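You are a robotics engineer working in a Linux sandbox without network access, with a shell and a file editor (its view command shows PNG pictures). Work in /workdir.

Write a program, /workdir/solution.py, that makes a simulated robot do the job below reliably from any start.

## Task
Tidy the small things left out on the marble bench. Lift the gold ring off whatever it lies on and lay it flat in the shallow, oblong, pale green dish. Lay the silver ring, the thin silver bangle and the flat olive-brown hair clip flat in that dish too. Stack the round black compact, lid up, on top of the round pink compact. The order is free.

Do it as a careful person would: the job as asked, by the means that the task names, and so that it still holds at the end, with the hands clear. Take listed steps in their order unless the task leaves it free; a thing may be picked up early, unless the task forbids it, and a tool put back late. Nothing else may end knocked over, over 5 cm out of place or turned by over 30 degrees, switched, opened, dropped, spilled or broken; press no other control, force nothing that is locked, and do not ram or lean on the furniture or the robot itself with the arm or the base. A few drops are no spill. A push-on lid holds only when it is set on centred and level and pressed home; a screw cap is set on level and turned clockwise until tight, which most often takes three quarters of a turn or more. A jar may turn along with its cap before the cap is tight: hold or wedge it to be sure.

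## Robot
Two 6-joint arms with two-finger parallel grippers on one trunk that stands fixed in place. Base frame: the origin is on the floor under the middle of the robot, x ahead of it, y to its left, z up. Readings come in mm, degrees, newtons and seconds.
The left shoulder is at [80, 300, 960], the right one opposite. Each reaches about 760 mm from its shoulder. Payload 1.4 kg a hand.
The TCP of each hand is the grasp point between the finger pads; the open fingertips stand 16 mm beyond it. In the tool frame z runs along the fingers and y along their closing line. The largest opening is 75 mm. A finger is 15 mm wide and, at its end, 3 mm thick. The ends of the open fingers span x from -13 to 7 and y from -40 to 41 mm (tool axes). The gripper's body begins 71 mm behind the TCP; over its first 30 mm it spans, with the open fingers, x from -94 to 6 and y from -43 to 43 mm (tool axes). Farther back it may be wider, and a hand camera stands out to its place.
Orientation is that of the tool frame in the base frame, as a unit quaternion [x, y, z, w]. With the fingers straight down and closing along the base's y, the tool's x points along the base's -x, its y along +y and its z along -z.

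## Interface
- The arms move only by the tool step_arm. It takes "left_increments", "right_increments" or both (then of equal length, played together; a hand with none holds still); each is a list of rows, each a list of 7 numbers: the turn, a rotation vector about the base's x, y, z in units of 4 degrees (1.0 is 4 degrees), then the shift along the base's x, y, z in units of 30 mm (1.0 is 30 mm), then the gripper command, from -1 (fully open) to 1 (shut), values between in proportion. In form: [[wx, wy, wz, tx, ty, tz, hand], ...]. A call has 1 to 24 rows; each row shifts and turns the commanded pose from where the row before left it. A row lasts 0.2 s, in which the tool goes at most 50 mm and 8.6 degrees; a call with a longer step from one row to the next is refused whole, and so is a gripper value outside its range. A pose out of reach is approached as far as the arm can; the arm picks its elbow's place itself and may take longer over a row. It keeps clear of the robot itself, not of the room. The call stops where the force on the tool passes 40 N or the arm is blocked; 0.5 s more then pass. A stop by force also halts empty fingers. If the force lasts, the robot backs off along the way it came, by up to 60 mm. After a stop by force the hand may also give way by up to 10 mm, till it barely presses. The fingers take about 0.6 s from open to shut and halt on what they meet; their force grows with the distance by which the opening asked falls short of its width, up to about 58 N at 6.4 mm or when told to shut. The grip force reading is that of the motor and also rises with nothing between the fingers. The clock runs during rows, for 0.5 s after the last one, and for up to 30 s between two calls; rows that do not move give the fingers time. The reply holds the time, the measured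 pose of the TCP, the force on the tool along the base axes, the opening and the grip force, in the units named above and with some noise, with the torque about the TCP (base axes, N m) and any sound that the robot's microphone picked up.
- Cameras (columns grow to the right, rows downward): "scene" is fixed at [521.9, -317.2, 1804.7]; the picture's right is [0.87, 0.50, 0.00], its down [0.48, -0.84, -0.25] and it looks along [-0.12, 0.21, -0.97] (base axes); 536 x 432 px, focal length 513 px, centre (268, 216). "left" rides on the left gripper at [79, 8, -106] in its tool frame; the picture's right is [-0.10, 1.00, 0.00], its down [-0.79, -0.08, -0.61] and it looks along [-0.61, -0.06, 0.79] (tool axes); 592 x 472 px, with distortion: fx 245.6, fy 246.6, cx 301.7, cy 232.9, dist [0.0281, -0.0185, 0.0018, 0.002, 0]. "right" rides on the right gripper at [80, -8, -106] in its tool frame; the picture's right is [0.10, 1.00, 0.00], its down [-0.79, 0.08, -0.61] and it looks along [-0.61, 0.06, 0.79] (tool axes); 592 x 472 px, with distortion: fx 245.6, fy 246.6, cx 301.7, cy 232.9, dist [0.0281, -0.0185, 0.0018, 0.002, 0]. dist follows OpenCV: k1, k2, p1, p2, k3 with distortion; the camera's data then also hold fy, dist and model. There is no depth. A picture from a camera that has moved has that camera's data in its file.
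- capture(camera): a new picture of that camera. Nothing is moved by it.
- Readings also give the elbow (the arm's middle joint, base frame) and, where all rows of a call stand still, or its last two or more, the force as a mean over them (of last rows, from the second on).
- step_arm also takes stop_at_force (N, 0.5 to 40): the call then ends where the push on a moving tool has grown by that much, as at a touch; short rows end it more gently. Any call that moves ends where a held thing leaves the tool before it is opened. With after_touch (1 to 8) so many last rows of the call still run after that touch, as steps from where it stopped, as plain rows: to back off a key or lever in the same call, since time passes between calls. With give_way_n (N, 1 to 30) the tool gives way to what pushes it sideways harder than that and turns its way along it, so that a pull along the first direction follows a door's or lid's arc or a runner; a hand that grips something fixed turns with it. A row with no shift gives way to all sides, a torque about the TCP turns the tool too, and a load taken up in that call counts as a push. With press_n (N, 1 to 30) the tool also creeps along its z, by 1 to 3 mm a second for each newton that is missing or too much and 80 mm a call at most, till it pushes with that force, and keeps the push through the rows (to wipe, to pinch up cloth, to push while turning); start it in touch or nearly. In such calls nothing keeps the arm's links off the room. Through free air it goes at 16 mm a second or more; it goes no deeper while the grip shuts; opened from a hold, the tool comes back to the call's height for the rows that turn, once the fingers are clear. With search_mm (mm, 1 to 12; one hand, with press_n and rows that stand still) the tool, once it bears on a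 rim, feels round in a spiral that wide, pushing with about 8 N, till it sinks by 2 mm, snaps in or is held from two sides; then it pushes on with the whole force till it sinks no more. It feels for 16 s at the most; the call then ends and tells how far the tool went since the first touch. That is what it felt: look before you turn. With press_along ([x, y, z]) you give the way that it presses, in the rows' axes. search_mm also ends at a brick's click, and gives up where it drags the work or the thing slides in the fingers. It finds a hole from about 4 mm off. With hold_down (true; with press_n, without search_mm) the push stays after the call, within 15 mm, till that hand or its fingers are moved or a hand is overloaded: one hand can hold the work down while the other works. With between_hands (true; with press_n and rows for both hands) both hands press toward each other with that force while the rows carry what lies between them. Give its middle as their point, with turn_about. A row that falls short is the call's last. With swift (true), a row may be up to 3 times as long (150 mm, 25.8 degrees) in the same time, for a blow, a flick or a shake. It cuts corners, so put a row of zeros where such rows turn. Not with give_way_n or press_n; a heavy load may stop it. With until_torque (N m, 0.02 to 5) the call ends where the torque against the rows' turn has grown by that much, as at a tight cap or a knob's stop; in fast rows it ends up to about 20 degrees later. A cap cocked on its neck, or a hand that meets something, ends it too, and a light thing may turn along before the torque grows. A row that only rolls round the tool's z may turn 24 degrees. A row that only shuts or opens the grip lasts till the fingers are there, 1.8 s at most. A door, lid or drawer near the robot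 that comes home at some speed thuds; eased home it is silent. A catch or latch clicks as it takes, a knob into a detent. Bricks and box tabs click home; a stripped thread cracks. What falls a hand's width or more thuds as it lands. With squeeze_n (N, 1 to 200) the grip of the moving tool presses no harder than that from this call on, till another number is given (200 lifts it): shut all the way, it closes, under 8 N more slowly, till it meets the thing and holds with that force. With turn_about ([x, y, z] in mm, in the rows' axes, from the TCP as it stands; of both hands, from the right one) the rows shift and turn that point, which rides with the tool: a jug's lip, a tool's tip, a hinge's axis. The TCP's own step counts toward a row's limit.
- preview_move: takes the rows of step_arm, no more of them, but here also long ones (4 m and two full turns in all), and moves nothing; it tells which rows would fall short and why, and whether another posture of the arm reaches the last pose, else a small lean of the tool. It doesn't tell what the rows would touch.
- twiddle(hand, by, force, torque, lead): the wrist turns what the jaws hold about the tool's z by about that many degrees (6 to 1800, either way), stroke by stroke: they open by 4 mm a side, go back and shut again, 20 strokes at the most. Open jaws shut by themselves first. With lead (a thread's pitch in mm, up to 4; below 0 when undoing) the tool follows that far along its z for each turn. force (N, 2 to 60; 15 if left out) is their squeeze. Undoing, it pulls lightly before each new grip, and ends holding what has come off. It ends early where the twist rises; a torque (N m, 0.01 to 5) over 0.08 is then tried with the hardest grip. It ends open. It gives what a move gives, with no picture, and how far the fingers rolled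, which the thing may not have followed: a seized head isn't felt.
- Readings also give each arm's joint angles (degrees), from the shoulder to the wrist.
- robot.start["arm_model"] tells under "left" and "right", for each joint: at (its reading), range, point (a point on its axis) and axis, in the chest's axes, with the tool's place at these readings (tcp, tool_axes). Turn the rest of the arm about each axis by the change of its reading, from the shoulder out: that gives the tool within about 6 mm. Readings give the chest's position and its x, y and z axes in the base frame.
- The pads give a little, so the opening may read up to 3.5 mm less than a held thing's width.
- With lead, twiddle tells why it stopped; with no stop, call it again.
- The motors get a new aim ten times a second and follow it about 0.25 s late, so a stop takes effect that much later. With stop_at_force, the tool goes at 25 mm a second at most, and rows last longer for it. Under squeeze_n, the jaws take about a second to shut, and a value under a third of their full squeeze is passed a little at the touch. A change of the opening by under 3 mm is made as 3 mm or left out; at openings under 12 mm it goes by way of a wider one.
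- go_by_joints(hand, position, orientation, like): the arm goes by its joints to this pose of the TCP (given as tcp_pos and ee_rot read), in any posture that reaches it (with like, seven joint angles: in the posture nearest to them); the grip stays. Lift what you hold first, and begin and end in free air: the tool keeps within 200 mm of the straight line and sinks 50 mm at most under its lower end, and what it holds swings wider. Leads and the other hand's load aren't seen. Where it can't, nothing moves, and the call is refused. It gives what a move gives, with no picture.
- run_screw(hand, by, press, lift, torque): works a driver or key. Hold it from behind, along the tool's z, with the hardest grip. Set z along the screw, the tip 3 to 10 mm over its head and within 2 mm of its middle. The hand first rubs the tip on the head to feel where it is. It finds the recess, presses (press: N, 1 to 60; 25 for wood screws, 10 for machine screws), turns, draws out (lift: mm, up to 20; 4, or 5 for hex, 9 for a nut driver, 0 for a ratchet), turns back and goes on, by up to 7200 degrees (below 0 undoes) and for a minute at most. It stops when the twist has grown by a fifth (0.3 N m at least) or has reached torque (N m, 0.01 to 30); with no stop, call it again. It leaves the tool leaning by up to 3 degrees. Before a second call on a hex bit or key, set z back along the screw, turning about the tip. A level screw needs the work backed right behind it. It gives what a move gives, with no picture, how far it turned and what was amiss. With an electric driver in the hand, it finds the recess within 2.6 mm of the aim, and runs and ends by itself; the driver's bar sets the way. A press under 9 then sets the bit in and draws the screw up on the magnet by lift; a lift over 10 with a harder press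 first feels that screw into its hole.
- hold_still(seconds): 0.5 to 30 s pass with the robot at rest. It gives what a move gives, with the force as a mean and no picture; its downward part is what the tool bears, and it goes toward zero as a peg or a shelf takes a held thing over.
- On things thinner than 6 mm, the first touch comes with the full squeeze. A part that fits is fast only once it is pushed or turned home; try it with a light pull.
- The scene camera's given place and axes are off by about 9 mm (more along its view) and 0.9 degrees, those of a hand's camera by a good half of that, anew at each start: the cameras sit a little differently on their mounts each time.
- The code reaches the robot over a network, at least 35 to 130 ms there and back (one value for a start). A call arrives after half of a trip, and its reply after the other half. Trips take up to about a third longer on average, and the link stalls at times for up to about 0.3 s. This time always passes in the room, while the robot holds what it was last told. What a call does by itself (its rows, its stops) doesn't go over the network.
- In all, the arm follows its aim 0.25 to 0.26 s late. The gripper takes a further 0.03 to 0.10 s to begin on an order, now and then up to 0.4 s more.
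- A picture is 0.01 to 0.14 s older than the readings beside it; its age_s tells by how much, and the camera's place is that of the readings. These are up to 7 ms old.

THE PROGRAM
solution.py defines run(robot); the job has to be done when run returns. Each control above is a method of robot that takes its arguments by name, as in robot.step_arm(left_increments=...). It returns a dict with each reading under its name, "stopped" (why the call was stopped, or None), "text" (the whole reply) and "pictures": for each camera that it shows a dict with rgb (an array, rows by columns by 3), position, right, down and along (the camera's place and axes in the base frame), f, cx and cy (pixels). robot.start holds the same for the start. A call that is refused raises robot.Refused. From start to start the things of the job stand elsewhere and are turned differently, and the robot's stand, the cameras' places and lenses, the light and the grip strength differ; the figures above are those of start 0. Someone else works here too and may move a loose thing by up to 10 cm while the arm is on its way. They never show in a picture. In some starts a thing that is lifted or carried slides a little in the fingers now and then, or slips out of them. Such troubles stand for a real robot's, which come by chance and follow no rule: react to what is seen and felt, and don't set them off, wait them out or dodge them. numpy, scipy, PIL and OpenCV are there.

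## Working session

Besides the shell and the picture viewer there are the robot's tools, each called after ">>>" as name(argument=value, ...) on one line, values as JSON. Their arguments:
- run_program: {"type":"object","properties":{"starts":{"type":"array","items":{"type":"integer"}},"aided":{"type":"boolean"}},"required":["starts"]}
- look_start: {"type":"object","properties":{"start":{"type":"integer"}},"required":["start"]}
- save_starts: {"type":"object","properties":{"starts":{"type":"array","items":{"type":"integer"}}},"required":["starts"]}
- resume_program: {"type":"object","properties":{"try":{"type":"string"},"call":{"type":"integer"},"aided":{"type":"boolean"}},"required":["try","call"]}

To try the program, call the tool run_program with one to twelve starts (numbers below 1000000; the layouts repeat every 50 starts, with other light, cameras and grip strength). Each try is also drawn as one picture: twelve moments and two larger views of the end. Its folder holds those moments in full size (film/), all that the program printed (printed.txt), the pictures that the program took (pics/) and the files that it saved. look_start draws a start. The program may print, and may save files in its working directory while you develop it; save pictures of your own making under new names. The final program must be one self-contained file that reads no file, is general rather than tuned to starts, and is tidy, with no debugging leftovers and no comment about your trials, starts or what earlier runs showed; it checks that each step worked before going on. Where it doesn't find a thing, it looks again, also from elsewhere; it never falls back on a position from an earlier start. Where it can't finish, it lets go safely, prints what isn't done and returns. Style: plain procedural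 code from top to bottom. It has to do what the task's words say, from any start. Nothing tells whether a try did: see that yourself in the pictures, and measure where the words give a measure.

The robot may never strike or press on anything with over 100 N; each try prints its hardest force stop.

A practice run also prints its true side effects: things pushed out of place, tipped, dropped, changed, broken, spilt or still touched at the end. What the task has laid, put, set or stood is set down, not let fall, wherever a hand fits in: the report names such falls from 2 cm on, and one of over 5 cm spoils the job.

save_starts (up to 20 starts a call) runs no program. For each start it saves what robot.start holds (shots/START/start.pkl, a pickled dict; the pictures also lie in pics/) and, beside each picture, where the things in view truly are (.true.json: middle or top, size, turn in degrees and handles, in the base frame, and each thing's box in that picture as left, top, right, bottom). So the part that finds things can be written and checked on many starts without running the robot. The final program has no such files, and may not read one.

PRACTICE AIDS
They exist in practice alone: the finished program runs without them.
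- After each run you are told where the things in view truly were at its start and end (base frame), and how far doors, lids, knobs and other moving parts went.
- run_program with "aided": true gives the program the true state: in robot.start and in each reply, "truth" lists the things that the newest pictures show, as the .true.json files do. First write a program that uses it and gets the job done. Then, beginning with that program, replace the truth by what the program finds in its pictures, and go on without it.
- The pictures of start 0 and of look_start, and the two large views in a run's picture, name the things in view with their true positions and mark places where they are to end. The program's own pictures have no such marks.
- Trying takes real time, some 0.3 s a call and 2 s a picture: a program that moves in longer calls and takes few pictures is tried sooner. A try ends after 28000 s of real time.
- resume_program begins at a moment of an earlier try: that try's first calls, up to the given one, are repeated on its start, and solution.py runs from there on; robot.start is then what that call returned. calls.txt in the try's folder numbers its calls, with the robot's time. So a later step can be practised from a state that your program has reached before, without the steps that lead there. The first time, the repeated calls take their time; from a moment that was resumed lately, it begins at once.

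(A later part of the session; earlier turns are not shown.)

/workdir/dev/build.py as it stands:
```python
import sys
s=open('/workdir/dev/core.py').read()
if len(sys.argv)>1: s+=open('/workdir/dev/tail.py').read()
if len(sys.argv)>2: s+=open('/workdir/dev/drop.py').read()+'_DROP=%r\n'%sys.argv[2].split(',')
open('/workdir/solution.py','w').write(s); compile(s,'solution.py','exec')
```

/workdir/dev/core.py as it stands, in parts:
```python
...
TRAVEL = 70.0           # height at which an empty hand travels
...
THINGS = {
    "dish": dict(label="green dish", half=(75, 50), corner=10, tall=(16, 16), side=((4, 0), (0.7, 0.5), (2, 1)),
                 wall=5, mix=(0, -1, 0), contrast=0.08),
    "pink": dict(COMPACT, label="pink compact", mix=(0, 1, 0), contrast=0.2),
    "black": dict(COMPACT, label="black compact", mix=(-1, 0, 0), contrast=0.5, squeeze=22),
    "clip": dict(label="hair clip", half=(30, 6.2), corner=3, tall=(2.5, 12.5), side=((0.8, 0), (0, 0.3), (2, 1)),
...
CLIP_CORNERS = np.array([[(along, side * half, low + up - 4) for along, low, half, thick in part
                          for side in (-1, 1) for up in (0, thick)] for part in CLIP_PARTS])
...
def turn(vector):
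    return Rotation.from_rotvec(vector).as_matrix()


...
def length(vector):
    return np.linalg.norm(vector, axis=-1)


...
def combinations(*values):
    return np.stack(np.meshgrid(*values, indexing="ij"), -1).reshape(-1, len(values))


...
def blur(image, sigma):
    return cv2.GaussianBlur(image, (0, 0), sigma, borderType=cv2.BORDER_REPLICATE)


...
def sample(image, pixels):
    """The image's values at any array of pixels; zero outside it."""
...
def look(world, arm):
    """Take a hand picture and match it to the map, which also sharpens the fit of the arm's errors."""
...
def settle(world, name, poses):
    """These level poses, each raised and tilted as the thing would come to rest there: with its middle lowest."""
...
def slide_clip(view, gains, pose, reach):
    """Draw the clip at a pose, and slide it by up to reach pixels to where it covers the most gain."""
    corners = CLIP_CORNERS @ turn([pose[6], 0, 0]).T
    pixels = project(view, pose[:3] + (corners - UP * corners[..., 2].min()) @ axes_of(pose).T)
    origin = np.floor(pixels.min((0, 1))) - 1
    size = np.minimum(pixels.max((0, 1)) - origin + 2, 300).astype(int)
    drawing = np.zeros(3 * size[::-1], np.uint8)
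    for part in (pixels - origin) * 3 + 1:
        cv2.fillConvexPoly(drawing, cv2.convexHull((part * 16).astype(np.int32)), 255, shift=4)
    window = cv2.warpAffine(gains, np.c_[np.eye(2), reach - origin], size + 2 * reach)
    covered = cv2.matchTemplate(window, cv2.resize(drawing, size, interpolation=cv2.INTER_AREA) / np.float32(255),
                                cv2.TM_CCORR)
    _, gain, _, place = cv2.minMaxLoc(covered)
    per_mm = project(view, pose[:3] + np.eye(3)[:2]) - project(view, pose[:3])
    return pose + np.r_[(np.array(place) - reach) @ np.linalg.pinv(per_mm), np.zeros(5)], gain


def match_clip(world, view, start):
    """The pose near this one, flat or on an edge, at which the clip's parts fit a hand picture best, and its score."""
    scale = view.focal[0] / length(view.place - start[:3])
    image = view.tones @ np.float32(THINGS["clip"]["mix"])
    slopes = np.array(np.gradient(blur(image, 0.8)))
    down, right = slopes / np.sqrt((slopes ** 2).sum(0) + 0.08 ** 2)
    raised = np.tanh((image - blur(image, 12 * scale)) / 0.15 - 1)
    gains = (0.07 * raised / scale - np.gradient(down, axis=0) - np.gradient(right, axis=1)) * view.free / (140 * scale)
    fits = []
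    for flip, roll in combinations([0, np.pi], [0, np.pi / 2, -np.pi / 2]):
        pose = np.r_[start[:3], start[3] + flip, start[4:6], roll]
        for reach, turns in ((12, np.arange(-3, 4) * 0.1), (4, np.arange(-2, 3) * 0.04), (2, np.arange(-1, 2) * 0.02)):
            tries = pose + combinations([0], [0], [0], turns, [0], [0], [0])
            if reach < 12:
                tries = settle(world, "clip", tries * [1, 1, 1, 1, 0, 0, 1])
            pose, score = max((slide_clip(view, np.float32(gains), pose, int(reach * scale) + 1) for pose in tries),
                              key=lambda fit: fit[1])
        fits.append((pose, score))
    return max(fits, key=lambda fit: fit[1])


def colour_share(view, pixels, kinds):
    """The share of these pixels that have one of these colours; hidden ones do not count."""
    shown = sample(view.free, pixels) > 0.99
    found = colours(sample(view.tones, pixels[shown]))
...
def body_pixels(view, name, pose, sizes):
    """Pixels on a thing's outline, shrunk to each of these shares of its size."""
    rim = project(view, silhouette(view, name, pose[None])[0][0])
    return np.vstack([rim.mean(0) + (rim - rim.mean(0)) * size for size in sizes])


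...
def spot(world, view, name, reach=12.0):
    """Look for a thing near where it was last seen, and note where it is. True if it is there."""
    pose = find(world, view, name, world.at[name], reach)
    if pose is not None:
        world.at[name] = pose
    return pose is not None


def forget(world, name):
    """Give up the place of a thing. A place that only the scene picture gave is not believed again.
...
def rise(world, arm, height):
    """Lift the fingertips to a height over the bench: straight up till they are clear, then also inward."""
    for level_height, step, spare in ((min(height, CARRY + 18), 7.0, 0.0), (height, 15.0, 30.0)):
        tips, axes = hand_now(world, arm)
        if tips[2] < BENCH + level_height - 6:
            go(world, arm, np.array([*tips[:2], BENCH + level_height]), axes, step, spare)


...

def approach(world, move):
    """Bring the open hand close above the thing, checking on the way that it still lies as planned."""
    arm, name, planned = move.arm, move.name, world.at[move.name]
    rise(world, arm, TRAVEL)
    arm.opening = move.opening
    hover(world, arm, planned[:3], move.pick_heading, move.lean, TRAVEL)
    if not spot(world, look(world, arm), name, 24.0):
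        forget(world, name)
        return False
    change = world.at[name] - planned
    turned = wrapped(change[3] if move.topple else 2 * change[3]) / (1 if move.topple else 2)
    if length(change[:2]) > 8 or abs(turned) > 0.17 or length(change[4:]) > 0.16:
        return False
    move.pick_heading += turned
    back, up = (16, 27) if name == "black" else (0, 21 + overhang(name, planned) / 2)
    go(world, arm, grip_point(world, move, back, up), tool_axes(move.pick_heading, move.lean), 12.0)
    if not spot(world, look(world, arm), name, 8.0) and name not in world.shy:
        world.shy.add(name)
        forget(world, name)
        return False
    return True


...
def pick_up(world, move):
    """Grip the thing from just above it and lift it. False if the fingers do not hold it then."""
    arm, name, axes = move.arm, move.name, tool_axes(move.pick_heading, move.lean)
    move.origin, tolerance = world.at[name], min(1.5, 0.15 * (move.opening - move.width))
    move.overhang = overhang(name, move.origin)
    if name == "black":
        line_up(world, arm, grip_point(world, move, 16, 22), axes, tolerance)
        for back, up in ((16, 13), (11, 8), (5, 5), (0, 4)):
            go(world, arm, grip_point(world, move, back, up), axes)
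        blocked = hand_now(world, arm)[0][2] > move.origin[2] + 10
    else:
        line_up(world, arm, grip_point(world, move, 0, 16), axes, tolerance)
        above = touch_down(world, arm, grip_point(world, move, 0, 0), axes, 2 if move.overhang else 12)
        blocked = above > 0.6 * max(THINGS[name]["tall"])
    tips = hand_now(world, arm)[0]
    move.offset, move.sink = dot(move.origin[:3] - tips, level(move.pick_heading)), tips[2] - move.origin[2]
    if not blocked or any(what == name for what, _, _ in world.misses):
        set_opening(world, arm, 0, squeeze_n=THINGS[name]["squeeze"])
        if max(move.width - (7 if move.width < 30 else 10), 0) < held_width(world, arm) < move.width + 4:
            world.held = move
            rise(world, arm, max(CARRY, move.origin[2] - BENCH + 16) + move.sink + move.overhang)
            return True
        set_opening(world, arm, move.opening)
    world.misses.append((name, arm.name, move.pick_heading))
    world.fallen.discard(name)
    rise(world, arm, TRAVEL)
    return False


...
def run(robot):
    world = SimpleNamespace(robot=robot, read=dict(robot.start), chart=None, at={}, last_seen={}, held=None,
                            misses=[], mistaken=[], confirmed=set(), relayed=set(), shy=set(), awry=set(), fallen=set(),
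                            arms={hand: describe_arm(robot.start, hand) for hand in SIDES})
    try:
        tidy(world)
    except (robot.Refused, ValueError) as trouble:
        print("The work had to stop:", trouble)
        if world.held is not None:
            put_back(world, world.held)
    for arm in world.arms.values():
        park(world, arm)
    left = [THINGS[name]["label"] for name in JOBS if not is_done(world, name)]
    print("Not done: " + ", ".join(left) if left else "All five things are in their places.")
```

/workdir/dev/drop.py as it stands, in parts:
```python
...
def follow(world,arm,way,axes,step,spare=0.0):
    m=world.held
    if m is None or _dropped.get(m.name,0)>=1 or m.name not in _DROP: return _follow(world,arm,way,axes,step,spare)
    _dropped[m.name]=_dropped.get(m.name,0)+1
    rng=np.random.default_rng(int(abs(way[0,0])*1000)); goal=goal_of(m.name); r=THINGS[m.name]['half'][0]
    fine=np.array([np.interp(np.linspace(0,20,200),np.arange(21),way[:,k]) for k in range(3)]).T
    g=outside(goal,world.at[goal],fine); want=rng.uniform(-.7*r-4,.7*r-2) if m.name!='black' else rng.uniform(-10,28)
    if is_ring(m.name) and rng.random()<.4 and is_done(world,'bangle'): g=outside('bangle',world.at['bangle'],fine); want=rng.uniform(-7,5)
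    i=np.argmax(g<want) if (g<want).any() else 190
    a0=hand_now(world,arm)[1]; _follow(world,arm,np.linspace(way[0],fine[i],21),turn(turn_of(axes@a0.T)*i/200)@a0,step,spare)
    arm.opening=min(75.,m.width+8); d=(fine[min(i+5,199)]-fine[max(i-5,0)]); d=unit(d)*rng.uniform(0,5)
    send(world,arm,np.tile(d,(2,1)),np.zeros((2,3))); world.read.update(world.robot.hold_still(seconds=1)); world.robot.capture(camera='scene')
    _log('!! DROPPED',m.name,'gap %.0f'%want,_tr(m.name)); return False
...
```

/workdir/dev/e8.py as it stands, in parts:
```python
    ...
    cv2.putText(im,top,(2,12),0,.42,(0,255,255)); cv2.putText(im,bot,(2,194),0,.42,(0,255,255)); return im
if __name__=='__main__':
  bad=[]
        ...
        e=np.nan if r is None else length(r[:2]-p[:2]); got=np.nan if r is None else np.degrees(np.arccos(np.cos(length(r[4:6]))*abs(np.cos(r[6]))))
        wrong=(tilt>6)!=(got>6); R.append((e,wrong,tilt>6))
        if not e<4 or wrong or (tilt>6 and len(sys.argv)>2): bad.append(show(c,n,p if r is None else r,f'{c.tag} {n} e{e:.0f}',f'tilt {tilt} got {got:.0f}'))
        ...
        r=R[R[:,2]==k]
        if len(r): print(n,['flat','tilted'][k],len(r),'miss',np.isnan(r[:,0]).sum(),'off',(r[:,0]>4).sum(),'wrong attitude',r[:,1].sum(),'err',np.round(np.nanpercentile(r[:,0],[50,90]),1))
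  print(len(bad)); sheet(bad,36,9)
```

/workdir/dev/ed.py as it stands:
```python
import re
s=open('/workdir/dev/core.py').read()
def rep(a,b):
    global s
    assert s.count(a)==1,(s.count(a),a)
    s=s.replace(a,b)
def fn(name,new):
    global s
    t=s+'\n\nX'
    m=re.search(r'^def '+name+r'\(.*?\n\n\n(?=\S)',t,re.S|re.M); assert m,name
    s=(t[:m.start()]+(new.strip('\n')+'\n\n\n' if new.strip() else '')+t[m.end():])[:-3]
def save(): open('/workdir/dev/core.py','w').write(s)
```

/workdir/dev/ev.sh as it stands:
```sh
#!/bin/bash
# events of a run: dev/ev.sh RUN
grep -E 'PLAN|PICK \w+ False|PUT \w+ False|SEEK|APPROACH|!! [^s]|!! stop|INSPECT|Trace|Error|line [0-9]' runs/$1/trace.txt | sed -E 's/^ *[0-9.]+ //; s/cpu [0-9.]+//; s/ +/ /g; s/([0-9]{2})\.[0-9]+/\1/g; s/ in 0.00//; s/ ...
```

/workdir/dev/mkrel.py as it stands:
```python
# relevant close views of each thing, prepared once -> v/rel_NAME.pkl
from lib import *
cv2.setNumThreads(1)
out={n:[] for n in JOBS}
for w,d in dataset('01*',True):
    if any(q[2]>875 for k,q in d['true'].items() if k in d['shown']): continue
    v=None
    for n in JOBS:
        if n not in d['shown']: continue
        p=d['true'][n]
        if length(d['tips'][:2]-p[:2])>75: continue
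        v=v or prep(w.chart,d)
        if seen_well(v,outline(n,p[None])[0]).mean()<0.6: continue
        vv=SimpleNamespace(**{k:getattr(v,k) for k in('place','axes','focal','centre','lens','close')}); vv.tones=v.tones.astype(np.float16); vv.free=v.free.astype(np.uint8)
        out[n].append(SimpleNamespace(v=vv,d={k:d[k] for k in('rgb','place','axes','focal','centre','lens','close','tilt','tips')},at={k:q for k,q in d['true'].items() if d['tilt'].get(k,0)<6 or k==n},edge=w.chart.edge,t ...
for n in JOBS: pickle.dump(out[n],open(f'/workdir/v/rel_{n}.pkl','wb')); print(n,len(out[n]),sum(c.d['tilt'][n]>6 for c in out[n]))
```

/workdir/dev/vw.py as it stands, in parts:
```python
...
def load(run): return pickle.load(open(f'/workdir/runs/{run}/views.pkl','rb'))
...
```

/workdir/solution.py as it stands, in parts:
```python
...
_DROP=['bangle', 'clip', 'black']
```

```bash
cd /workdir; python3 dev/chk.py 019 | cut -c1-120; awk '$2>="c43" && $2<="c66" && length($2)==3' runs/019_start5/trace.txt | grep -E 'find bangle' | cut -c1-130; grep -A8 'c157 PLAN' runs/019_start1/trace.txt | grep find | cut -c1-120;  grep -B6 'c163 APPR' runs/019_start1/trace.txt | grep find| cut -c1-120
cat > dev/mv.py <<'E'
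# when did pink / dish move: mv.py RUN
from lib import *
D=load(sys.argv[1]); last={}
for i,(n,k,r,T) in enumerate(D['calls']):
    for t in T or []:
        if 'centre' not in t: continue
        key='dish' if t['name']=='jewellery dish' else 'pink' if t['name']=='powder compact' and abs(abs(t['yaw'])-90)<12 and t['tilt']<2 and t['centre'][2]<857 and ('pink' not in last or length(np.array(t['centre'])-last['pink'])<30) else None
        if key:
            c=np.array(t['centre'])
            if key in last and length(c-last[key])>1.5: print(i+1,n,key,last[key],'->',c)
            if key not in last or length(c-last[key])>1.5: last[key]=c
E
python3 dev/mv.py 019_start5; awk '$2>="c269" && $2<="c292" && length($2)==4' runs/019_start5/trace.txt | cut -c1-150 | head -40
```

```text
start1 b 3/4 c 4/14 s 28/16 g 7/5 stack 1.4 dz 18 | fit 0.63 F 13 ; c36 !! DROPPED bangle gap -15 T[55 ; c36 PUT bangle 
start5 b 2/9 c 6/16 s 26/16 g 4/9 stack 1.4 dz 18 | fit 0.54 F 14 ; c36 !! DROPPED bangle gap -7 T[559 ; c36 PUT bangle 
start9 b 4/10 c 3/11 TILT170 z858 s 24/17 g 9/11 stack 3.2 dz 18 | fit 0.72 F 12 ; c33 !! DROPPED bangle gap -23 T[48 ; 
 76.7 c43   find bangle v8 [564.4 -88.6 863.7 0d RISE -0.00,-0.30 ROLL 0] (0.67,1.00,1.00) ALL
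 86.5 c46   find bangle v9 [564.2 -90.1 864.4 0d RISE -0.00,-0.30 ROLL 0] (0.32,1.00,1.00) d [-0.2 -1.6]
 89.8 c49   find bangle v10 None  near [564.2 -90.1 864.4 0d RISE -0.00,-0.30 ROLL 0]
 95.7 c54   find bangle v11 None  ALL
102.1 c56   find bangle v12 [564.4 -88.8 863.7 0d RISE -0.00,-0.30 ROLL 0] (0.66,1.00,1.00) ALL
111.7 c59   find bangle v13 None  near [564.4 -88.8 863.7 0d RISE -0.00,-0.30 ROLL 0]
114.8 c62   find bangle v14 None  ALL
121.0 c64   find bangle v15 [564.4 -88.6 863.7 0d RISE -0.00,-0.30 ROLL 0] (0.67,1.00,1.00) ALL
250.9 c160   find clip v23 [553.6 -13.8 854.0 180d] (0.91,1.00,1.00) d [-1.2 0.5]
254.5 c163   find clip v24 None  near [553.6 -13.8 854.0 180d]
250.9 c160   find clip v23 [553.6 -13.8 854.0 180d] (0.91,1.00,1.00) d [-1.2 0.5]
254.5 c163   find clip v24 None  near [553.6 -13.8 854.0 180d]
228 step_arm dish [565. -30. 858.] -> [567. -29. 858.]
282 step_arm pink [450.  30. 855.] -> [452.  29. 855.]
283 step_arm pink [452.  29. 855.] -> [464.  21. 855.]
414.0 c269 look 44 l fit 0.82 n 11 tips [427.2 81.0 974.4] roll 0.2 scale 0.001 cpu 0.12
414.0 c269   find pink v44 [456.1 34.6 850.0 0d] (0.66,0.83,0.41) d [-0.2 -0.7]
414.0 c269   find black v44 [454.7 77.9 861.6 0d RISE -0.00,-0.35 ROLL 0] (0.86,1.00,1.00) ALL
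414.0 c269 SEEK black [454.7 77.9 861.6 0d RISE -0.00,-0.35 ROLL 0]
414.0 c269 PLAN black left cost 34.10 lean 22 w 70 in 0.00 pick -89 place [450.0 212.0 850.0 -13d] h -13 RELAY  cpu 0.24
417.7 c270     go z 81.6 elb 67 miss fwd 1.2 side 1.4 up -2.2 F [-6.0, 2.4, -2.8]
418.7 c272 look 45 l fit 0.56 n 12 tips [440.5 88.1 933.7] roll 0.5 scale 0.001 cpu 0.14
418.7 c272   find black v45 [452.2 76.8 861.6 0d RISE -0.00,-0.35 ROLL 0] (0.89,1.00,1.00) d [-2.4 -1.1]
420.7 c273     go z 38.4 elb 74 miss fwd -0.4 side 0.7 up -0.6 F [-2.0, 0.2, 0.9]
421.7 c275 look 46 l fit 0.54 n 12 tips [451.3 95.1 889.1] roll 0.1 scale 0.001 cpu 1.75
421.7 c275   find black v46 [452.8 71.9 862.4 0d RISE -0.00,-0.35 ROLL 0] (0.67,1.00,0.76) d [0.6 -4.9]
425.1 c276     go z 34.2 elb 72 miss fwd -0.2 side -1.2 up 0.7 F [-9.2, 3.8, -1.2]
426.0 c277     go z 34.2 elb 73 miss fwd -1.2 side -1.2 up 2.7 F [5.3, -2.5, 0.5]
427.4 c278     go z 34.2 elb 73 miss fwd 1.1 side 2.1 up 0.6 F [0.8, 0.0, -1.7]
428.3 c279     go z 34.2 elb 72 miss fwd -1.9 side -2.9 up -4.1 F [-7.1, 3.9, -2.6]
429.8 c280     go z 34.2 elb 74 miss fwd 0.4 side 2.0 up 3.3 F [-1.3, 1.5, -0.5]
431.1 c281     go z 25.2 elb 74 miss fwd 1.3 side -0.4 up -4.3 F [-0.7, 0.6, 3.2]
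433.0 c282     go z 20.2 elb 75 miss fwd 1.3 side 3.4 up -0.3 F [2.0, -0.9, 3.2]
434.5 c283     go z 17.2 elb 74 miss fwd -0.7 side -1.5 up 0.5 F [-3.7, 3.6, 0.2]
435.9 c284     go z 16.2 elb 74 miss fwd 0.2 side -0.3 up 1.6 F [-8.4, 4.5, -2.1]
437.1 c285   opening 0.00 -> 67.50 20.00
439.0 c286     go z 48.5 elb 68 miss fwd 0.5 side -0.1 up 5.0 F [-0.1, -0.6, -2.1]
439.0 c286 PICK black True 67.50 z 43.53
439.0 c286       T[452, 78, 894] y-93 tilt18 T[465, 21, 855] y-93 tilt0
440.0 c287     go z 48.5 elb 66 miss fwd -0.2 side -0.6 up -1.1 F [-5.5, 2.4, -4.4]
442.4 c288     go z 48.5 elb 87 miss fwd -1.6 side 2.2 up -1.7 F [3.1, -0.9, 0.1]
444.8 c289     go z 48.5 elb 96 miss fwd -0.4 side -1.4 up -0.3 F [7.2, -1.0, -0.2]
444.8 c289   carry True w 67.50 T[437, 208, 900] y-18 tilt18 T[465, 21, 855] y-93 tilt0
445.8 c291 look 47 l fit 0.82 n 13 tips [447.4 213.1 898.7] roll 0.2 scale -0.000 cpu 0.13
448.3 c292     go z 28.3 elb 101 miss fwd 0.6 side 0.2 up -1.1 F [0.1, -0.1, 0.4]
```

```bash
cd /workdir; python3 dev/vw.py 019_start5 v/a.png 8 9 10 13 019_start1:23 24 -c "(100,40,500,330)" -s 1.3
```

```text
(no output)
```

View /workdir/v/a.png

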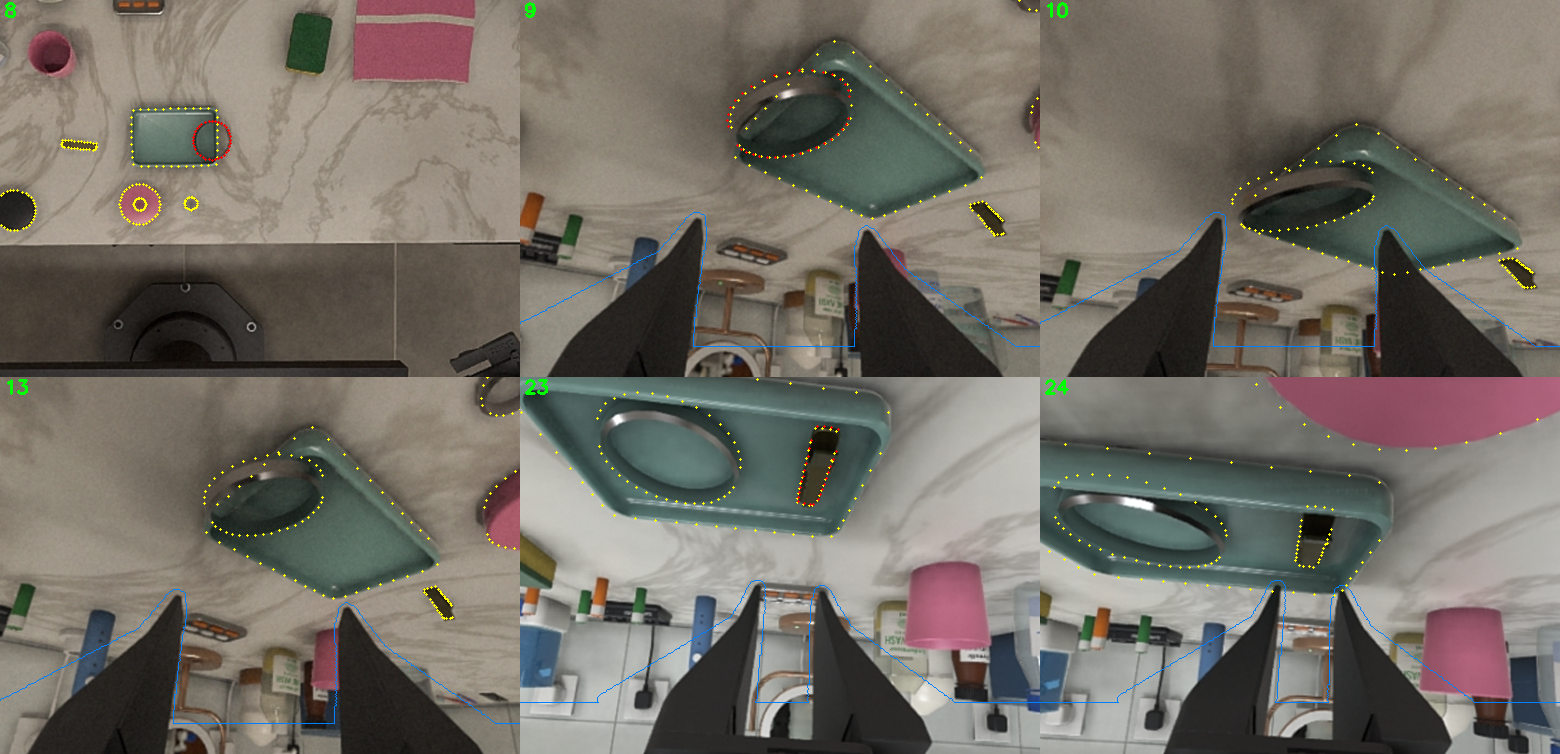

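```bash
cd /workdir/dev; cat > p.py <<'E'
from ed import *
rep('''    corners = CLIP_CORNERS @ turn([pose[6], 0, 0]).T
''','''    corners = CLIP_CORNERS @ (turn([pose[6], 0, 0]) @ turn([0, 0.19 * (pose[6] == np.pi), 0])).T
''')
fn('match_clip','''
def match_clip(world, view, start):
    """The pose near this one at which the clip's parts fit a hand picture best, and its score.
    The clip may stand on an edge or lie on its back; the latter counts as flat."""
    scale = view.focal[0] / length(view.place - start[:3])
    image = view.tones @ np.float32(THINGS["clip"]["mix"])
    slopes = np.array(np.gradient(blur(image, 0.8)))
    down, right = slopes / np.sqrt((slopes ** 2).sum(0) + 0.08 ** 2)
    raised = np.tanh((image - blur(image, 12 * scale)) / 0.15 - 1)
    gains = np.float32((0.07 * raised / scale - np.gradient(down, axis=0) - np.gradient(right, axis=1)) * view.free)
    fits = []
    for flip, roll in combinations([0, np.pi], [0, np.pi / 2, -np.pi / 2, np.pi]):
        pose = np.r_[start[:3], start[3] + flip, start[4:6], roll]
        for reach, turns in ((12, np.arange(-3, 4) * 0.1), (4, np.arange(-2, 3) * 0.04), (2, np.arange(-1, 2) * 0.02)):
            tries = pose + combinations([0], [0], [0], turns, [0], [0], [0])
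            if reach < 12:
                tries = settle(world, "clip", tries * [1, 1, 1, 1, 0, 0, 1])
            pose, gain = max((slide_clip(view, gains, pose, int(reach * scale) + 1) for pose in tries),
                             key=lambda fit: fit[1])
        fits.append((np.r_[pose[:6], roll * (roll != np.pi)], gain * (0.93 if roll else 1)))
    pose, gain = max(fits, key=lambda fit: fit[1])
    rim = body_pixels(view, "clip", pose, [1])
    return pose, gain / (cv2.arcLength(np.float32(rim), True) * max(sample(view.free, rim).mean(), 0.6) + 1)
''')
rep('''    if not spot(world, look(world, arm), name, 24.0):
        forget(world, name)
        return False
''','''    if not still_there(world, look(world, arm), name, 24.0):
        return False
''')
rep('''    if not spot(world, look(world, arm), name, 8.0) and name not in world.shy:
        world.shy.add(name)
        forget(world, name)
        return False
    return True
''','''    return still_there(world, look(world, arm), name, 8.0)
''')
rep('''def approach(world, move):''','''def still_there(world, view, name, reach):
    """Look for a thing that is about to be gripped. If it is not seen, it has to be sought anew,
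    unless such a search has already found it in this very place."""
    if spot(world, view, name, reach):
        return True
    if name in world.confirmed and length(world.unseen_at.get(name, np.inf) - world.at[name][:2]) < 6:
        return True
    world.unseen_at[name] = world.at[name][:2]
    forget(world, name)
    return False


def approach(world, move):''')
rep('''    world.fallen.discard(name)
    rise(world, arm, TRAVEL)
''','''    world.fallen.discard(name)
    world.unseen_at.pop(name, None)
    rise(world, arm, TRAVEL)
''')
rep("relayed=set(), shy=set(), awry","relayed=set(), awry")
rep("last_seen={}, held=None,","last_seen={}, unseen_at={}, held=None,")
save()
E
python3 p.py; cd ..; python3 dev/ds.py 019_start9 019_start5 019_start1; python3 dev/mkrel.py; sed -i 's/tilt=c.d\[.tilt.\]\[n\];/tilt=c.d["tilt"][n]; tilt=0 if tilt>165 else tilt;/; s/R.append((e,wrong,tilt>6))/R.append((e,wrong,tilt>6,S[0]))/; s/^if __name__/S=[0]; _bf=core.best_fit\ndef bf(*a):\n    r=_bf(*a); S[0]=r[1]; return r\ncore.best_fit=bf\nif __name__/; s/\[50,90\]),1))/[50,90]),1),"score",np.round(np.percentile(r[:,3],[0,5,50,100]),2))/' dev/e8.py; python3 dev/e5.py clip 6 v/b.png '01*' & python3 dev/e8.py clip; wait
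```

```text
019_start9 44 43
019_start5 55 48
019_start1 54 49
bangle 183 53
clip 130 21
silver 136 38
gold 100 10
black 152 35
clip 84 44 true 0/10/25/50 [0.76 1.07 1.17 1.24] false 50/90/max [0.15 0.15 0.49] err [0.9 2.2 4.4]
1
clip flat 115 miss 0 off 0 wrong attitude 0.0 err [0.7 1.8] score [0.63 0.89 1.22 1.44]
clip tilted 15 miss 0 off 1 wrong attitude 0.0 err [1.5 2.6] score [0.43 0.47 0.9  1.14]
1
```

```bash
cd /workdir; cp dev/core.py bak/core7.py; python3 - <<'E'
s=open('/workdir/dev/drop.py').read()
s=s.replace("_dropped.get(m.name,0)>=1 or m.name not in _DROP","_dropped.get(m.name,0)>=_DROP.count(m.name) or m.relay_to is not None or length(way[-1]-way[0])<40")
s=s.replace("else 190\n","else 190\n    if _dropped[m.name]<_DROP.count(m.name): i=int(rng.uniform(.1,.6)*i)\n")
s=s.replace("    arm.opening=min(75.,m.width+8);","    arm.opening=min(75.,m.width+rng.uniform(4,10));")
open('/workdir/dev/drop.py','w').write(s)
E
python3 dev/build.py dev silver,silver,silver,gold,gold,clip,clip,clip
```

```text
(no output)
```

>>> run_program(starts=[52,58,67], aided=true)

```text
start 52: the program ran to its end; ended at 751 s after 462 calls; force stops 0; side effects: gold ring doesn't lie flat; gold ring was let fall 3 cm into its place; hair clip was let fall 3 cm into its place; picture: runs/020_start52/film.png
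truly, at the start (base frame, mm): gold ring middle [400.0, 30.0, 871.0], turned -90.0 degrees; jewellery dish top [515.0, -30.0, 854.0], turned -90.0 degrees; silver ring middle [346.0, -151.0, 853.0], turned 40.0 degrees; bangle middle [444.0, -179.0, 854.0], turned 110.0 degrees; hair clip middle [406.0, 177.0, 854.0], turned 55.0 degrees; powder compact middle [504.0, 200.0, 855.0], turned 33.0 degrees; powder compact middle [400.0, 30.0, 855.0], turned -90.0 degrees; compact lid middle [400.0, 30.0, 865.0], turned to -0.0 degrees (shut 0.0, open 115.0); hair clip jaw middle [408.0, 179.0, 857.0], turned to -0.0 degrees (shut 0.0, open 28.0); compact lid middle [504.0, 200.0, 865.0], turned to -0.0 degrees (shut 0.0, open 115.0); jewellery dish middle [515.0, -30.0, 858.0], turned -90.0 degrees; mixing cup middle [650.0, 170.0, 885.0], turned -90.0 degrees; travel bottle cap middle [660.0, 280.0, 968.0], turned -80.0 degrees
truly, at the end (base frame, mm): gold ring middle [486.0, -19.0, 862.0], turned -21.0 degrees; jewellery dish top [515.0, -30.0, 854.0], turned -90.0 degrees; silver ring middle [517.0, -1.0, 857.0], turned 132.0 degrees; bangle middle [520.0, -2.0, 858.0], turned 127.0 degrees; hair clip middle [509.0, -53.0, 858.0], turned -165.0 degrees; powder compact middle [400.0, 25.0, 873.0], turned 8.0 degrees; powder compact middle [400.0, 27.0, 855.0], turned -92.0 degrees
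truly, parts that move: compact lid turns from 0 (shut) to 115 (open) degrees: -0 at the start, -0 to -0 on the way, -0 at the end; hair clip jaw turns from 0 (shut) to 28 (open) degrees: -0 at the start, -0 to -0 on the way, -0 at the end; compact lid turns from 0 (shut) to 115 (open) degrees: -0 at the start, -0 to -0 on the way, -0 at the end; Sunday lid turns from 0 (shut) to 120 (open) degrees: -0 at the start, -0 to -0 on the way, -0 at the end; compact lid turns from 0 (shut) to 115 (open) degrees: -0 at the start, -0 to -0 on the way, -0 at the end; hand wash bottle pump slides from 0 (shut) to 12 (open) mm: -0 at the start, -0 to -0 on the way, -0 at the end; Saturday lid turns from 0 (shut) to 120 (open) degrees: -0 at the start, -0 to -0 on the way, -0 at the end; Friday lid turns from 0 (shut) to 120 (open) degrees: -0 at the start, -0 to -0 on the way, -0 at the end
Not done: gold ring

start 58: the program ran to its end; ended at 874 s after 553 calls; force stops 0; side effects: none; picture: runs/020_start58/film.png
truly, at the start (base frame, mm): gold ring middle [450.0, 30.0, 871.0], turned -90.0 degrees; jewellery dish top [565.0, -30.0, 854.0], turned -90.0 degrees; silver ring middle [458.0, -182.0, 853.0], turned 64.0 degrees; bangle middle [601.0, -273.0, 854.0], turned 93.0 degrees; hair clip middle [449.0, 235.0, 854.0], turned -42.0 degrees; powder compact middle [450.0, 30.0, 855.0], turned -90.0 degrees; compact lid middle [450.0, 30.0, 865.0], turned to -0.0 degrees (shut 0.0, open 115.0); hair clip jaw middle [451.0, 233.0, 857.0], turned to -0.0 degrees (shut 0.0, open 28.0); jewellery dish middle [565.0, -30.0, 858.0], turned -90.0 degrees; sponge middle [720.0, -260.0, 866.0]; compact lid middle [561.0, 236.0, 865.0], turned to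 -0.0 degrees (shut 0.0, open 115.0); face cloth middle [757.0, -442.0, 853.0], its own corners [[658.0, -338.0, 853.0], [652.0, -536.0, 853.0], [851.0, -542.0, 853.0], [857.0, -345.0, 853.0]], 100% lying open; dental drawer middle [567.0, -615.0, 697.0], slid to 0.0 (shut 0.0, open 336.0); rechargeable battery middle [822.0, -212.0, 875.0], turned 50.0 degrees
truly, at the end (base frame, mm): gold ring middle [540.0, -14.0, 857.0], turned -135.0 degrees; jewellery dish top [570.0, -21.0, 854.0], turned -92.0 degrees; silver ring middle [539.0, -87.0, 865.0], turned 178.0 degrees; bangle middle [572.0, -50.0, 858.0], turned 178.0 degrees; hair clip middle [564.0, 30.0, 858.0], turned 178.0 degrees; powder compact middle [450.0, 28.0, 873.0], turned -9.0 degrees; powder compact middle [451.0, 29.0, 855.0], turned -90.0 degrees
truly, parts that move: compact lid turns from 0 (shut) to 115 (open) degrees: -0 at the start, -0 to -0 on the way, -0 at the end; hair clip jaw turns from 0 (shut) to 28 (open) degrees: -0 at the start, -0 to -0 on the way, -0 at the end; compact lid turns from 0 (shut) to 115 (open) degrees: -0 at the start, -0 to -0 on the way, -0 at the end; dental drawer slides from 0 (shut) to 336 (open) mm: 0 at the start, 0 to 0 on the way, 0 at the end; compact lid turns from 0 (shut) to 115 (open) degrees: -0 at the start, -0 to -0 on the way, -0 at the end; Sunday lid turns from 0 (shut) to 120 (open) degrees: -0 at the start, -0 to -0 on the way, -0 at the end; hand wash bottle pump slides from 0 (shut) to 12 (open) mm: -0 at the start, -0 to -0 on the way, -0 at the end; Saturday lid turns from 0 (shut) to 120 (open) degrees: -0 at the start, -0 to -0 on the way, -0 at the end
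Not done: silver ring

start 67: the program ran to its end; ended at 846 s after 568 calls; force stops 0; side effects: ring dish was pushed out of place; picture: runs/020_start67/film.png
truly, at the start (base frame, mm): gold ring middle [450.0, 30.0, 871.0], turned -90.0 degrees; jewellery dish top [565.0, -30.0, 854.0], turned -90.0 degrees; silver ring middle [412.0, -58.0, 853.0], turned -102.0 degrees; bangle middle [544.0, -169.0, 854.0], turned 157.0 degrees; hair clip middle [557.0, 89.0, 854.0], turned 180.0 degrees; powder compact middle [507.0, 243.0, 855.0], turned -123.0 degrees; powder compact middle [450.0, 30.0, 855.0], turned -90.0 degrees; compact lid middle [450.0, 30.0, 865.0], turned to -0.0 degrees (shut 0.0, open 115.0); jewellery dish middle [565.0, -30.0, 858.0], turned -90.0 degrees; sponge middle [720.0, -260.0, 866.0]; compact lid middle [507.0, 243.0, 865.0], turned to -0.0 degrees (shut 0.0, open 115.0); hair clip jaw middle [554.0, 89.0, 857.0], turned to -0.0 degrees (shut 0.0, open 28.0); face cloth middle [757.0, -442.0, 853.0], its own corners [[658.0, -338.0, 853.0], [652.0, -536.0, 853.0], [851.0, -542.0, 853.0], [857.0, -345.0, 853.0]], 100% lying open; dental drawer middle [567.0, -615.0, 697.0], slid to 0.0 (shut 0.0, open 336.0)
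truly, at the end (base frame, mm): gold ring middle [471.0, -155.0, 857.0], turned 28.0 degrees; jewellery dish top [442.0, -175.0, 854.0], turned -104.0 degrees; silver ring middle [442.0, -206.0, 857.0], turned 178.0 degrees; bangle middle [435.0, -204.0, 858.0], turned 173.0 degrees; hair clip middle [527.0, -230.0, 854.0], turned -175.0 degrees; powder compact middle [450.0, 27.0, 873.0], turned -154.0 degrees; powder compact middle [451.0, 29.0, 855.0], turned -90.0 degrees; jewellery dish middle [442.0, -175.0, 858.0], turned -104.0 degrees; hair clip jaw middle [524.0, -230.0, 857.0], turned to -0.0 degrees (shut 0.0, open 28.0)
truly, parts that move: compact lid turns from 0 (shut) to 115 (open) degrees: -0 at the start, -0 to -0 on the way, -0 at the end; compact lid turns from 0 (shut) to 115 (open) degrees: -0 at the start, -0 to -0 on the way, -0 at the end; hair clip jaw turns from 0 (shut) to 28 (open) degrees: -0 at the start, -0 to -0 on the way, -0 at the end; dental drawer slides from 0 (shut) to 336 (open) mm: 0 at the start, 0 to 0 on the way, 0 at the end; Sunday lid turns from 0 (shut) to 120 (open) degrees: -0 at the start, -0 to -0 on the way, -0 at the end; compact lid turns from 0 (shut) to 115 (open) degrees: -0 at the start, -0 to -0 on the way, -0 at the end; hand wash bottle pump slides from 0 (shut) to 12 (open) mm: -0 at the start, -0 to -0 on the way, -0 at the end; electric toothbrush button slides from 0 (shut) to 2 (open) mm: -0 at the start, -0 to -0 on the way, -0 at the end
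Not done: hair clip
```

```bash
cd /workdir; for s in 52 58 67; do echo == $s; dev/ev.sh 020_start$s | grep -v 'PLAN \(bangle\|black\)\|PUT' | sed 's/PLAN /P /; s/ place \[.*h [-0-9]* / /; s/DROPPED //; s/cost //' | cut -c1-90; done
```

```text
== 52
c43 P clip right 5.44 lean 43 w 12 pick 415 
c49 APPROACH failed clip
c56 SEEK clip [427 112 850 56d]
c56 P clip right 4.98 lean 37 w 12 pick 56 
c76 !! clip gap -18 T[456, 79, 854] y34 tilt0
c84 SEEK clip [462 63 850 34d]
c84 P clip right 4.92 lean 37 w 12 pick 34 
c105 !! clip gap 18 T[452, 49, 867] y22 tilt126
c113 SEEK clip [457 31 860 16d RISE -0.39,-0.10 ROLL 0]
c113 P clip right 35 lean 33 w 12 pick 16 RELAY 
c117 APPROACH failed clip
c117 P clip right 55 lean 28 w 8.00 pick 13 RELAY 
c120 APPROACH failed clip
c120 P clip right 42 lean 49 w 12 pick 21 RELAY 
c123 APPROACH failed clip
c126 SEEK clip [456 31 860 20d RISE -0.40,0.00 ROLL 90]
c126 P clip right 59 lean 28 w 8.00 pick 20 RELAY 
c129 APPROACH failed clip
c129 P clip right 54 lean 28 w 8.00 pick 23 RELAY 
c162 P clip right 40 lean 2 w 60 pick -74 RELAY TOPPLE 0.8 
c189 P clip left 8.54 lean 43 w 12 pick -80 
c213 !! clip gap -14 T[492, -55, 865] y-176 tilt13
c220 SEEK clip [497 -69 860 182d RISE -0.24,0.06 ROLL 0]
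c249 P silver left 1.29 lean 28 w 23 pick -58 
c268 !! silver gap -9 T[365, -131, 853] y59 tilt0
c275 SEEK silver [370 -145 850 0d]
c275 P silver left 1.25 lean 28 w 23 pick -55 
c296 !! silver gap -4 T[411, -53, 853] y-78 tilt180
c303 SEEK silver [416 -67 850 0d]
c303 P silver left 1.32 lean 33 w 23 pick -46 
c323 !! silver gap 4 T[442, -14, 853] y133 tilt0
c330 SEEK silver [448 -29 850 0d]
c330 P silver left 1.94 lean 33 w 23 pick -25 
c336 APPROACH failed silver
c343 SEEK silver [448 -29 850 0d]
c343 P silver left 1.69 lean 28 w 23 pick -25 
c372 P gold left 2.63 lean 43 w 22 pick -40 
c391 !! gold gap 3 T[412, 20, 871] y-90 tilt0
c396 SEEK gold [418 4.4 868 0d]
c396 P gold left 2.98 lean 43 w 22 pick -40 
c415 !! gold gap -8 T[486, -19, 862] y-21 tilt146
c423 SEEK gold [777 -229 850 0d]
c423 P gold NONE
c448 P gold NONE
c461 INSPECT done: ['bangle', 'clip', 'silver', 'black'] missing []
c461 P gold NONE
== 58
c47 P clip left 26 lean 40 w 60 pick 408 
c55 APPROACH failed clip
c60 SEEK clip [429 141 850 335d]
c60 P clip left 5.02 lean 40 w 12 pick 335 
c77 !! clip gap 13 T[470, 113, 856] y-30 tilt91
c82 SEEK clip [458 111 850 330d RISE 0.00,0.00 ROLL -90]
c82 P clip left 43 lean 2 w 60 pick 420 RELAY TOPPLE 0.8 
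c112 P clip right 14 lean 40 w 12 pick -316 
c132 !! clip gap 15 T[461, -81, 854] y-148 tilt0
c137 SEEK clip [451 -82 850 211d]
c137 P clip right 8.58 lean 43 w 12 in 16 pick 31 
c155 !! clip gap -19 T[552, 12, 858] y-175 tilt0
c160 SEEK clip [544 9.9 854 185d]
c160 P clip left 5.76 lean 43 w 12 pick 5 
c189 P silver right 1.75 lean 33 w 23 pick 17 
c208 !! silver gap -3 T[489, -151, 855] y171 tilt175
c213 SEEK silver [477 -154 850 0d]
c213 P silver right 2.20 lean 33 w 23 pick 49 
c230 !! silver gap -6 T[495, -146, 853] y169 tilt180
c235 SEEK silver [483 -147 850 0d]
c235 P silver right 2.17 lean 33 w 23 pick 50 
c253 !! silver gap -5 T[537, -90, 865] y161 tilt90
c260 SEEK silver [520 -92 854 0d]
c260 P silver right 22 lean 33 w 23 pick -21 
c263 APPROACH failed silver
c263 P silver right 3.10 lean 33 w 23 pick 70 
c266 APPROACH failed silver
c266 P silver left 53 lean 49 w 23 pick -71 RELAY 
c271 APPROACH failed silver
c301 P silver right 7.83 lean 37 w 23 pick 54 
c304 APPROACH failed silver
c309 SEEK silver [527 -92 854 0d]
c309 P silver right 8.04 lean 37 w 23 pick 9 
c312 APPROACH failed silver
c312 P silver right 52 lean 28 w 23 pick -1 RELAY 
c329 PICK silver False 35 z 68
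c329 P silver right 50 lean 37 w 23 pick -32 RELAY 
c332 APPROACH failed silver
c340 SEEK silver [527 -90 854 0d]
c340 P gold right 1.80 lean 37 w 22 pick 41 
c359 !! gold gap 1 T[463, 24, 871] y-92 tilt0
c364 SEEK gold [452 22 868 0d]
c364 P gold right 1.81 lean 37 w 22 pick 39 
c381 !! gold gap -1 T[537, -12, 862] y-135 tilt149
c386 SEEK gold [530 -11 854 0d]
c389 APPROACH failed bangle
c419 P gold left 21 lean 43 w 22 pick -4 
c422 APPROACH failed gold
c422 P gold right 2.14 lean 37 w 22 pick 48 
c427 APPROACH failed gold
c455 P gold right 19 lean 37 w 22 pick -14 
c461 APPROACH failed gold
c466 SEEK gold [529 -16 854 0d]
c466 P gold right 19 lean 43 w 22 pick -14 
c469 APPROACH failed gold
c469 P gold right 2.24 lean 37 w 22 pick 62 
c472 APPROACH failed gold
c472 P gold right 17 lean 40 w 22 pick -14 
c478 APPROACH failed gold
c483 SEEK gold [529 -16 854 0d]
c483 P gold right 19 lean 40 w 22 pick -14 
c486 APPROACH failed gold
c486 P gold right 1.91 lean 37 w 22 pick 47 
c489 APPROACH failed gold
c532 INSPECT done: ['bangle', 'clip', 'black'] missing ['gold', 'silver']
c535 SEEK gold [528 -14 854 0d]
c552 SEEK silver [531 -92 854 0d]
== 67
c46 P clip left 6.95 lean 40 w 12 pick 0 
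c67 !! clip gap -21 T[560, 66, 854] y172 tilt0
c72 SEEK clip [570 76 850 171d]
c72 P clip left 10 lean 40 w 12 in 16 pick -9 
c91 !! clip gap -1 T[562, 55, 854] y176 tilt0
c96 SEEK clip [572 64 850 176d]
c96 P clip left 72 lean 40 w 12 pick -4 RELAY 
c133 APPROACH failed bangle
c138 SEEK bangle [431 -196 854 0d]
c138 P clip right 10 lean 22 w 12 pick -15 
c170 P clip right 10 lean 22 w 12 pick -14 
c205 APPROACH failed bangle
c205 P clip right 16 lean 22 w 12 pick -13 
c219 PICK clip False 26 z 70
c219 P clip right 22 lean 2 w 60 pick 77 
c222 APPROACH failed clip
c222 P clip right 55 lean 2 w 60 pick 436 RELAY TOPPLE 0.8 
c256 P clip right 8.67 lean 22 w 12 pick -79 
c273 !! clip gap -19 T[465, -157, 865] y128 tilt14
c278 SEEK clip [473 -144 860 128d RISE 0.22,-0.12 ROLL 0]
c278 P clip right 44 lean 22 w 12 pick -52 RELAY 
c307 P silver right 0.00 lean 22 w 23 pick 35 
c324 !! silver gap -4 T[411, -80, 853] y-106 tilt0
c331 SEEK silver [420 -67 850 0d]
c331 P silver right 1.31 lean 22 w 23 pick 78 
c338 APPROACH failed silver
c345 SEEK silver [420 -67 850 0d]
c345 P silver right 1.77 lean 22 w 23 pick 93 
c364 !! silver gap -2 T[390, -25, 853] y-128 tilt180
c369 SEEK silver [399 -11 850 0d]
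c369 P silver right 0.00 lean 22 w 23 pick 40 
c388 !! silver gap 5 T[426, -157, 857] y-114 tilt180
c393 SEEK silver [433 -144 854 0d]
c393 P silver right 2.62 lean 22 w 23 pick 83 
c421 P gold right 0.56 lean 22 w 22 pick 41 
c439 !! gold gap 5 T[457, -58, 853] y-90 tilt0
c444 SEEK gold [466 -46 850 0d]
c444 P gold right 0.00 lean 22 w 22 pick 32 
c463 !! gold gap -11 T[459, -122, 857] y79 tilt180
c468 SEEK gold [467 -109 854 0d]
c468 P gold right 4.82 lean 33 w 22 pick 70 
c509 !!  7 (left hand): slip
c514 SEEK black [513 249 850 0d]
c527 !!  7 (left hand): slip
c532 SEEK black [508 249 850 0d]
c567 INSPECT done: ['bangle', 'silver', 'gold', 'black'] missing []
```

```bash
cd /workdir
awk '{c=substr($2,2)+0} c>=96 && c<=116' runs/020_start67/trace.txt | grep -v ' go z' | cut -c1-140; grep -E 'find (silver|gold)' runs/020_start58/trace.txt | awk '{c=substr($2,2)+0} c>=255 && c<=490' | sed -E 's/^ *[0-9.]+ //; s/ +/ /g; s/ROLL 0//; s/\.[0-9] / /g;s/ d \[.*//; s/near.*//; s/find //' | cut -c1-75 | paste - - 
```

```text
149.0 c96 look 14 l fit 0.90 n 8 tips [499.4 100.9 977.0] roll -0.2 scale -0.005 cpu 0.17
149.0 c96   find dish v14 [572.9 -19.1 850.0 89d] (0.95,1.00,0.85) d [-0.8 -1.1]
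149.0 c96   find pink v14 [459.3 42.0 850.0 0d] (0.95,1.00,1.00) d [-0.1 0.1]
149.0 c96   find clip v14 [572.7 64.3 850.0 176d] (0.91,1.00,1.00) ALL
149.0 c96 SEEK clip [572.7 64.3 850.0 176d]
149.0 c96 PLAN clip left cost 72.35 lean 40 w 12.40 in 0.00 pick -4 place [450.0 -88.0 850.0 165d] h -15 RELAY  cpu 0.64
153.8 c99 look 15 l fit 0.89 n 9 tips [557.0 73.1 922.8] roll 0.1 scale -0.006 cpu 0.13
153.8 c99   find clip v15 [571.5 65.2 850.0 175d] (0.64,1.00,1.00) d [-1.1 0.9]
157.3 c102 look 16 l fit 0.87 n 10 tips [567.4 66.3 870.4] roll 0.5 scale -0.006 cpu 0.09
157.3 c102   find clip v16 [571.1 65.7 850.0 175d] (0.61,1.00,0.88) d [-0.4 0.4]
167.1 c109   touch 5.68 miss fwd -1.0 side 1.1 [-2.2, 0.6, 0.2]
172.6 c110   opening 0.00 -> 14.20 14.50
175.9 c112 PICK clip True 14.10 z 37.52
175.9 c112       T[552, 64, 885] y175 tilt3
180.6 c114   carry True w 14.10 T[446, -98, 891] y165 tilt2
181.7 c116 look 17 l fit 0.67 n 11 tips [448.4 -87.4 892.2] roll 0.1 scale -0.007 cpu 0.13
c258 silver v37 None ALL	c260 silver v38 [520 -92 854 0d] (0.48,1.00,1.00) ALL
c263 silver v39 [508 -88 866 0d] (0.52,1.00,1.00)	c266 silver v40 [521 -102 865 0d RISE -0.00,-0.70 ] (0.71,0.60,1.00)
c271 silver v41 [531 -85 862 0d] (0.44,0.95,0.47)	c304 silver v46 None 
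c307 silver v47 None ALL	c309 silver v48 [527 -92 854 0d] (0.52,1.00,1.00) ALL
c312 silver v49 [524 -94 860 0d RISE -0.00,-0.70 ] (0.65,1.00,1.00)	c315 silver v50 [521 -96 861 0d RISE -0.00,-0.70 ] (0.46,1.00,1.00)
c318 silver v51 [524 -102 865 0d RISE -0.00,-0.70 ] (0.51,1.00,0.89)	c332 silver v52 None 
c335 silver v53 None ALL	c337 silver v54 None ALL
c340 silver v55 [527 -90 854 0d] (0.85,1.00,1.00) ALL	c344 gold v56 [439 29 868 0d] (1.00,1.00,1.00)
c347 gold v57 [439 29 868 0d] (1.00,1.00,1.00)	c364 gold v58 [452 22 868 0d] (0.99,1.00,1.00) ALL
c367 gold v59 [452 22 868 0d] (1.00,1.00,1.00)	c370 gold v60 [452 22 868 0d] (1.00,1.00,1.00)
c386 gold v61 [530 -11 854 0d] (0.86,1.00,1.00) ALL	c422 gold v67 [510 -12 866 0d] (0.49,1.00,0.91)
c427 gold v68 [528 -14 854 0d] (0.95,1.00,1.00)	c458 gold v73 [528 -16 854 0d] (0.55,1.00,1.00)
c461 gold v74 None 	c466 gold v75 [529 -16 854 0d] (0.97,1.00,1.00) ALL
c469 gold v76 [509 -14 866 0d] (0.45,1.00,0.86)	c472 gold v77 [528 -15 854 0d] (0.99,1.00,1.00)
c475 gold v78 [535 -17 854 0d] (0.58,1.00,1.00)	c478 gold v79 None 
c483 gold v80 [529 -16 854 0d] (0.98,1.00,1.00) ALL	c486 gold v81 [510 -13 866 0d] (0.49,1.00,1.00)
c489 gold v82 [529 -16 854 0d] (0.94,1.00,1.00)	
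```

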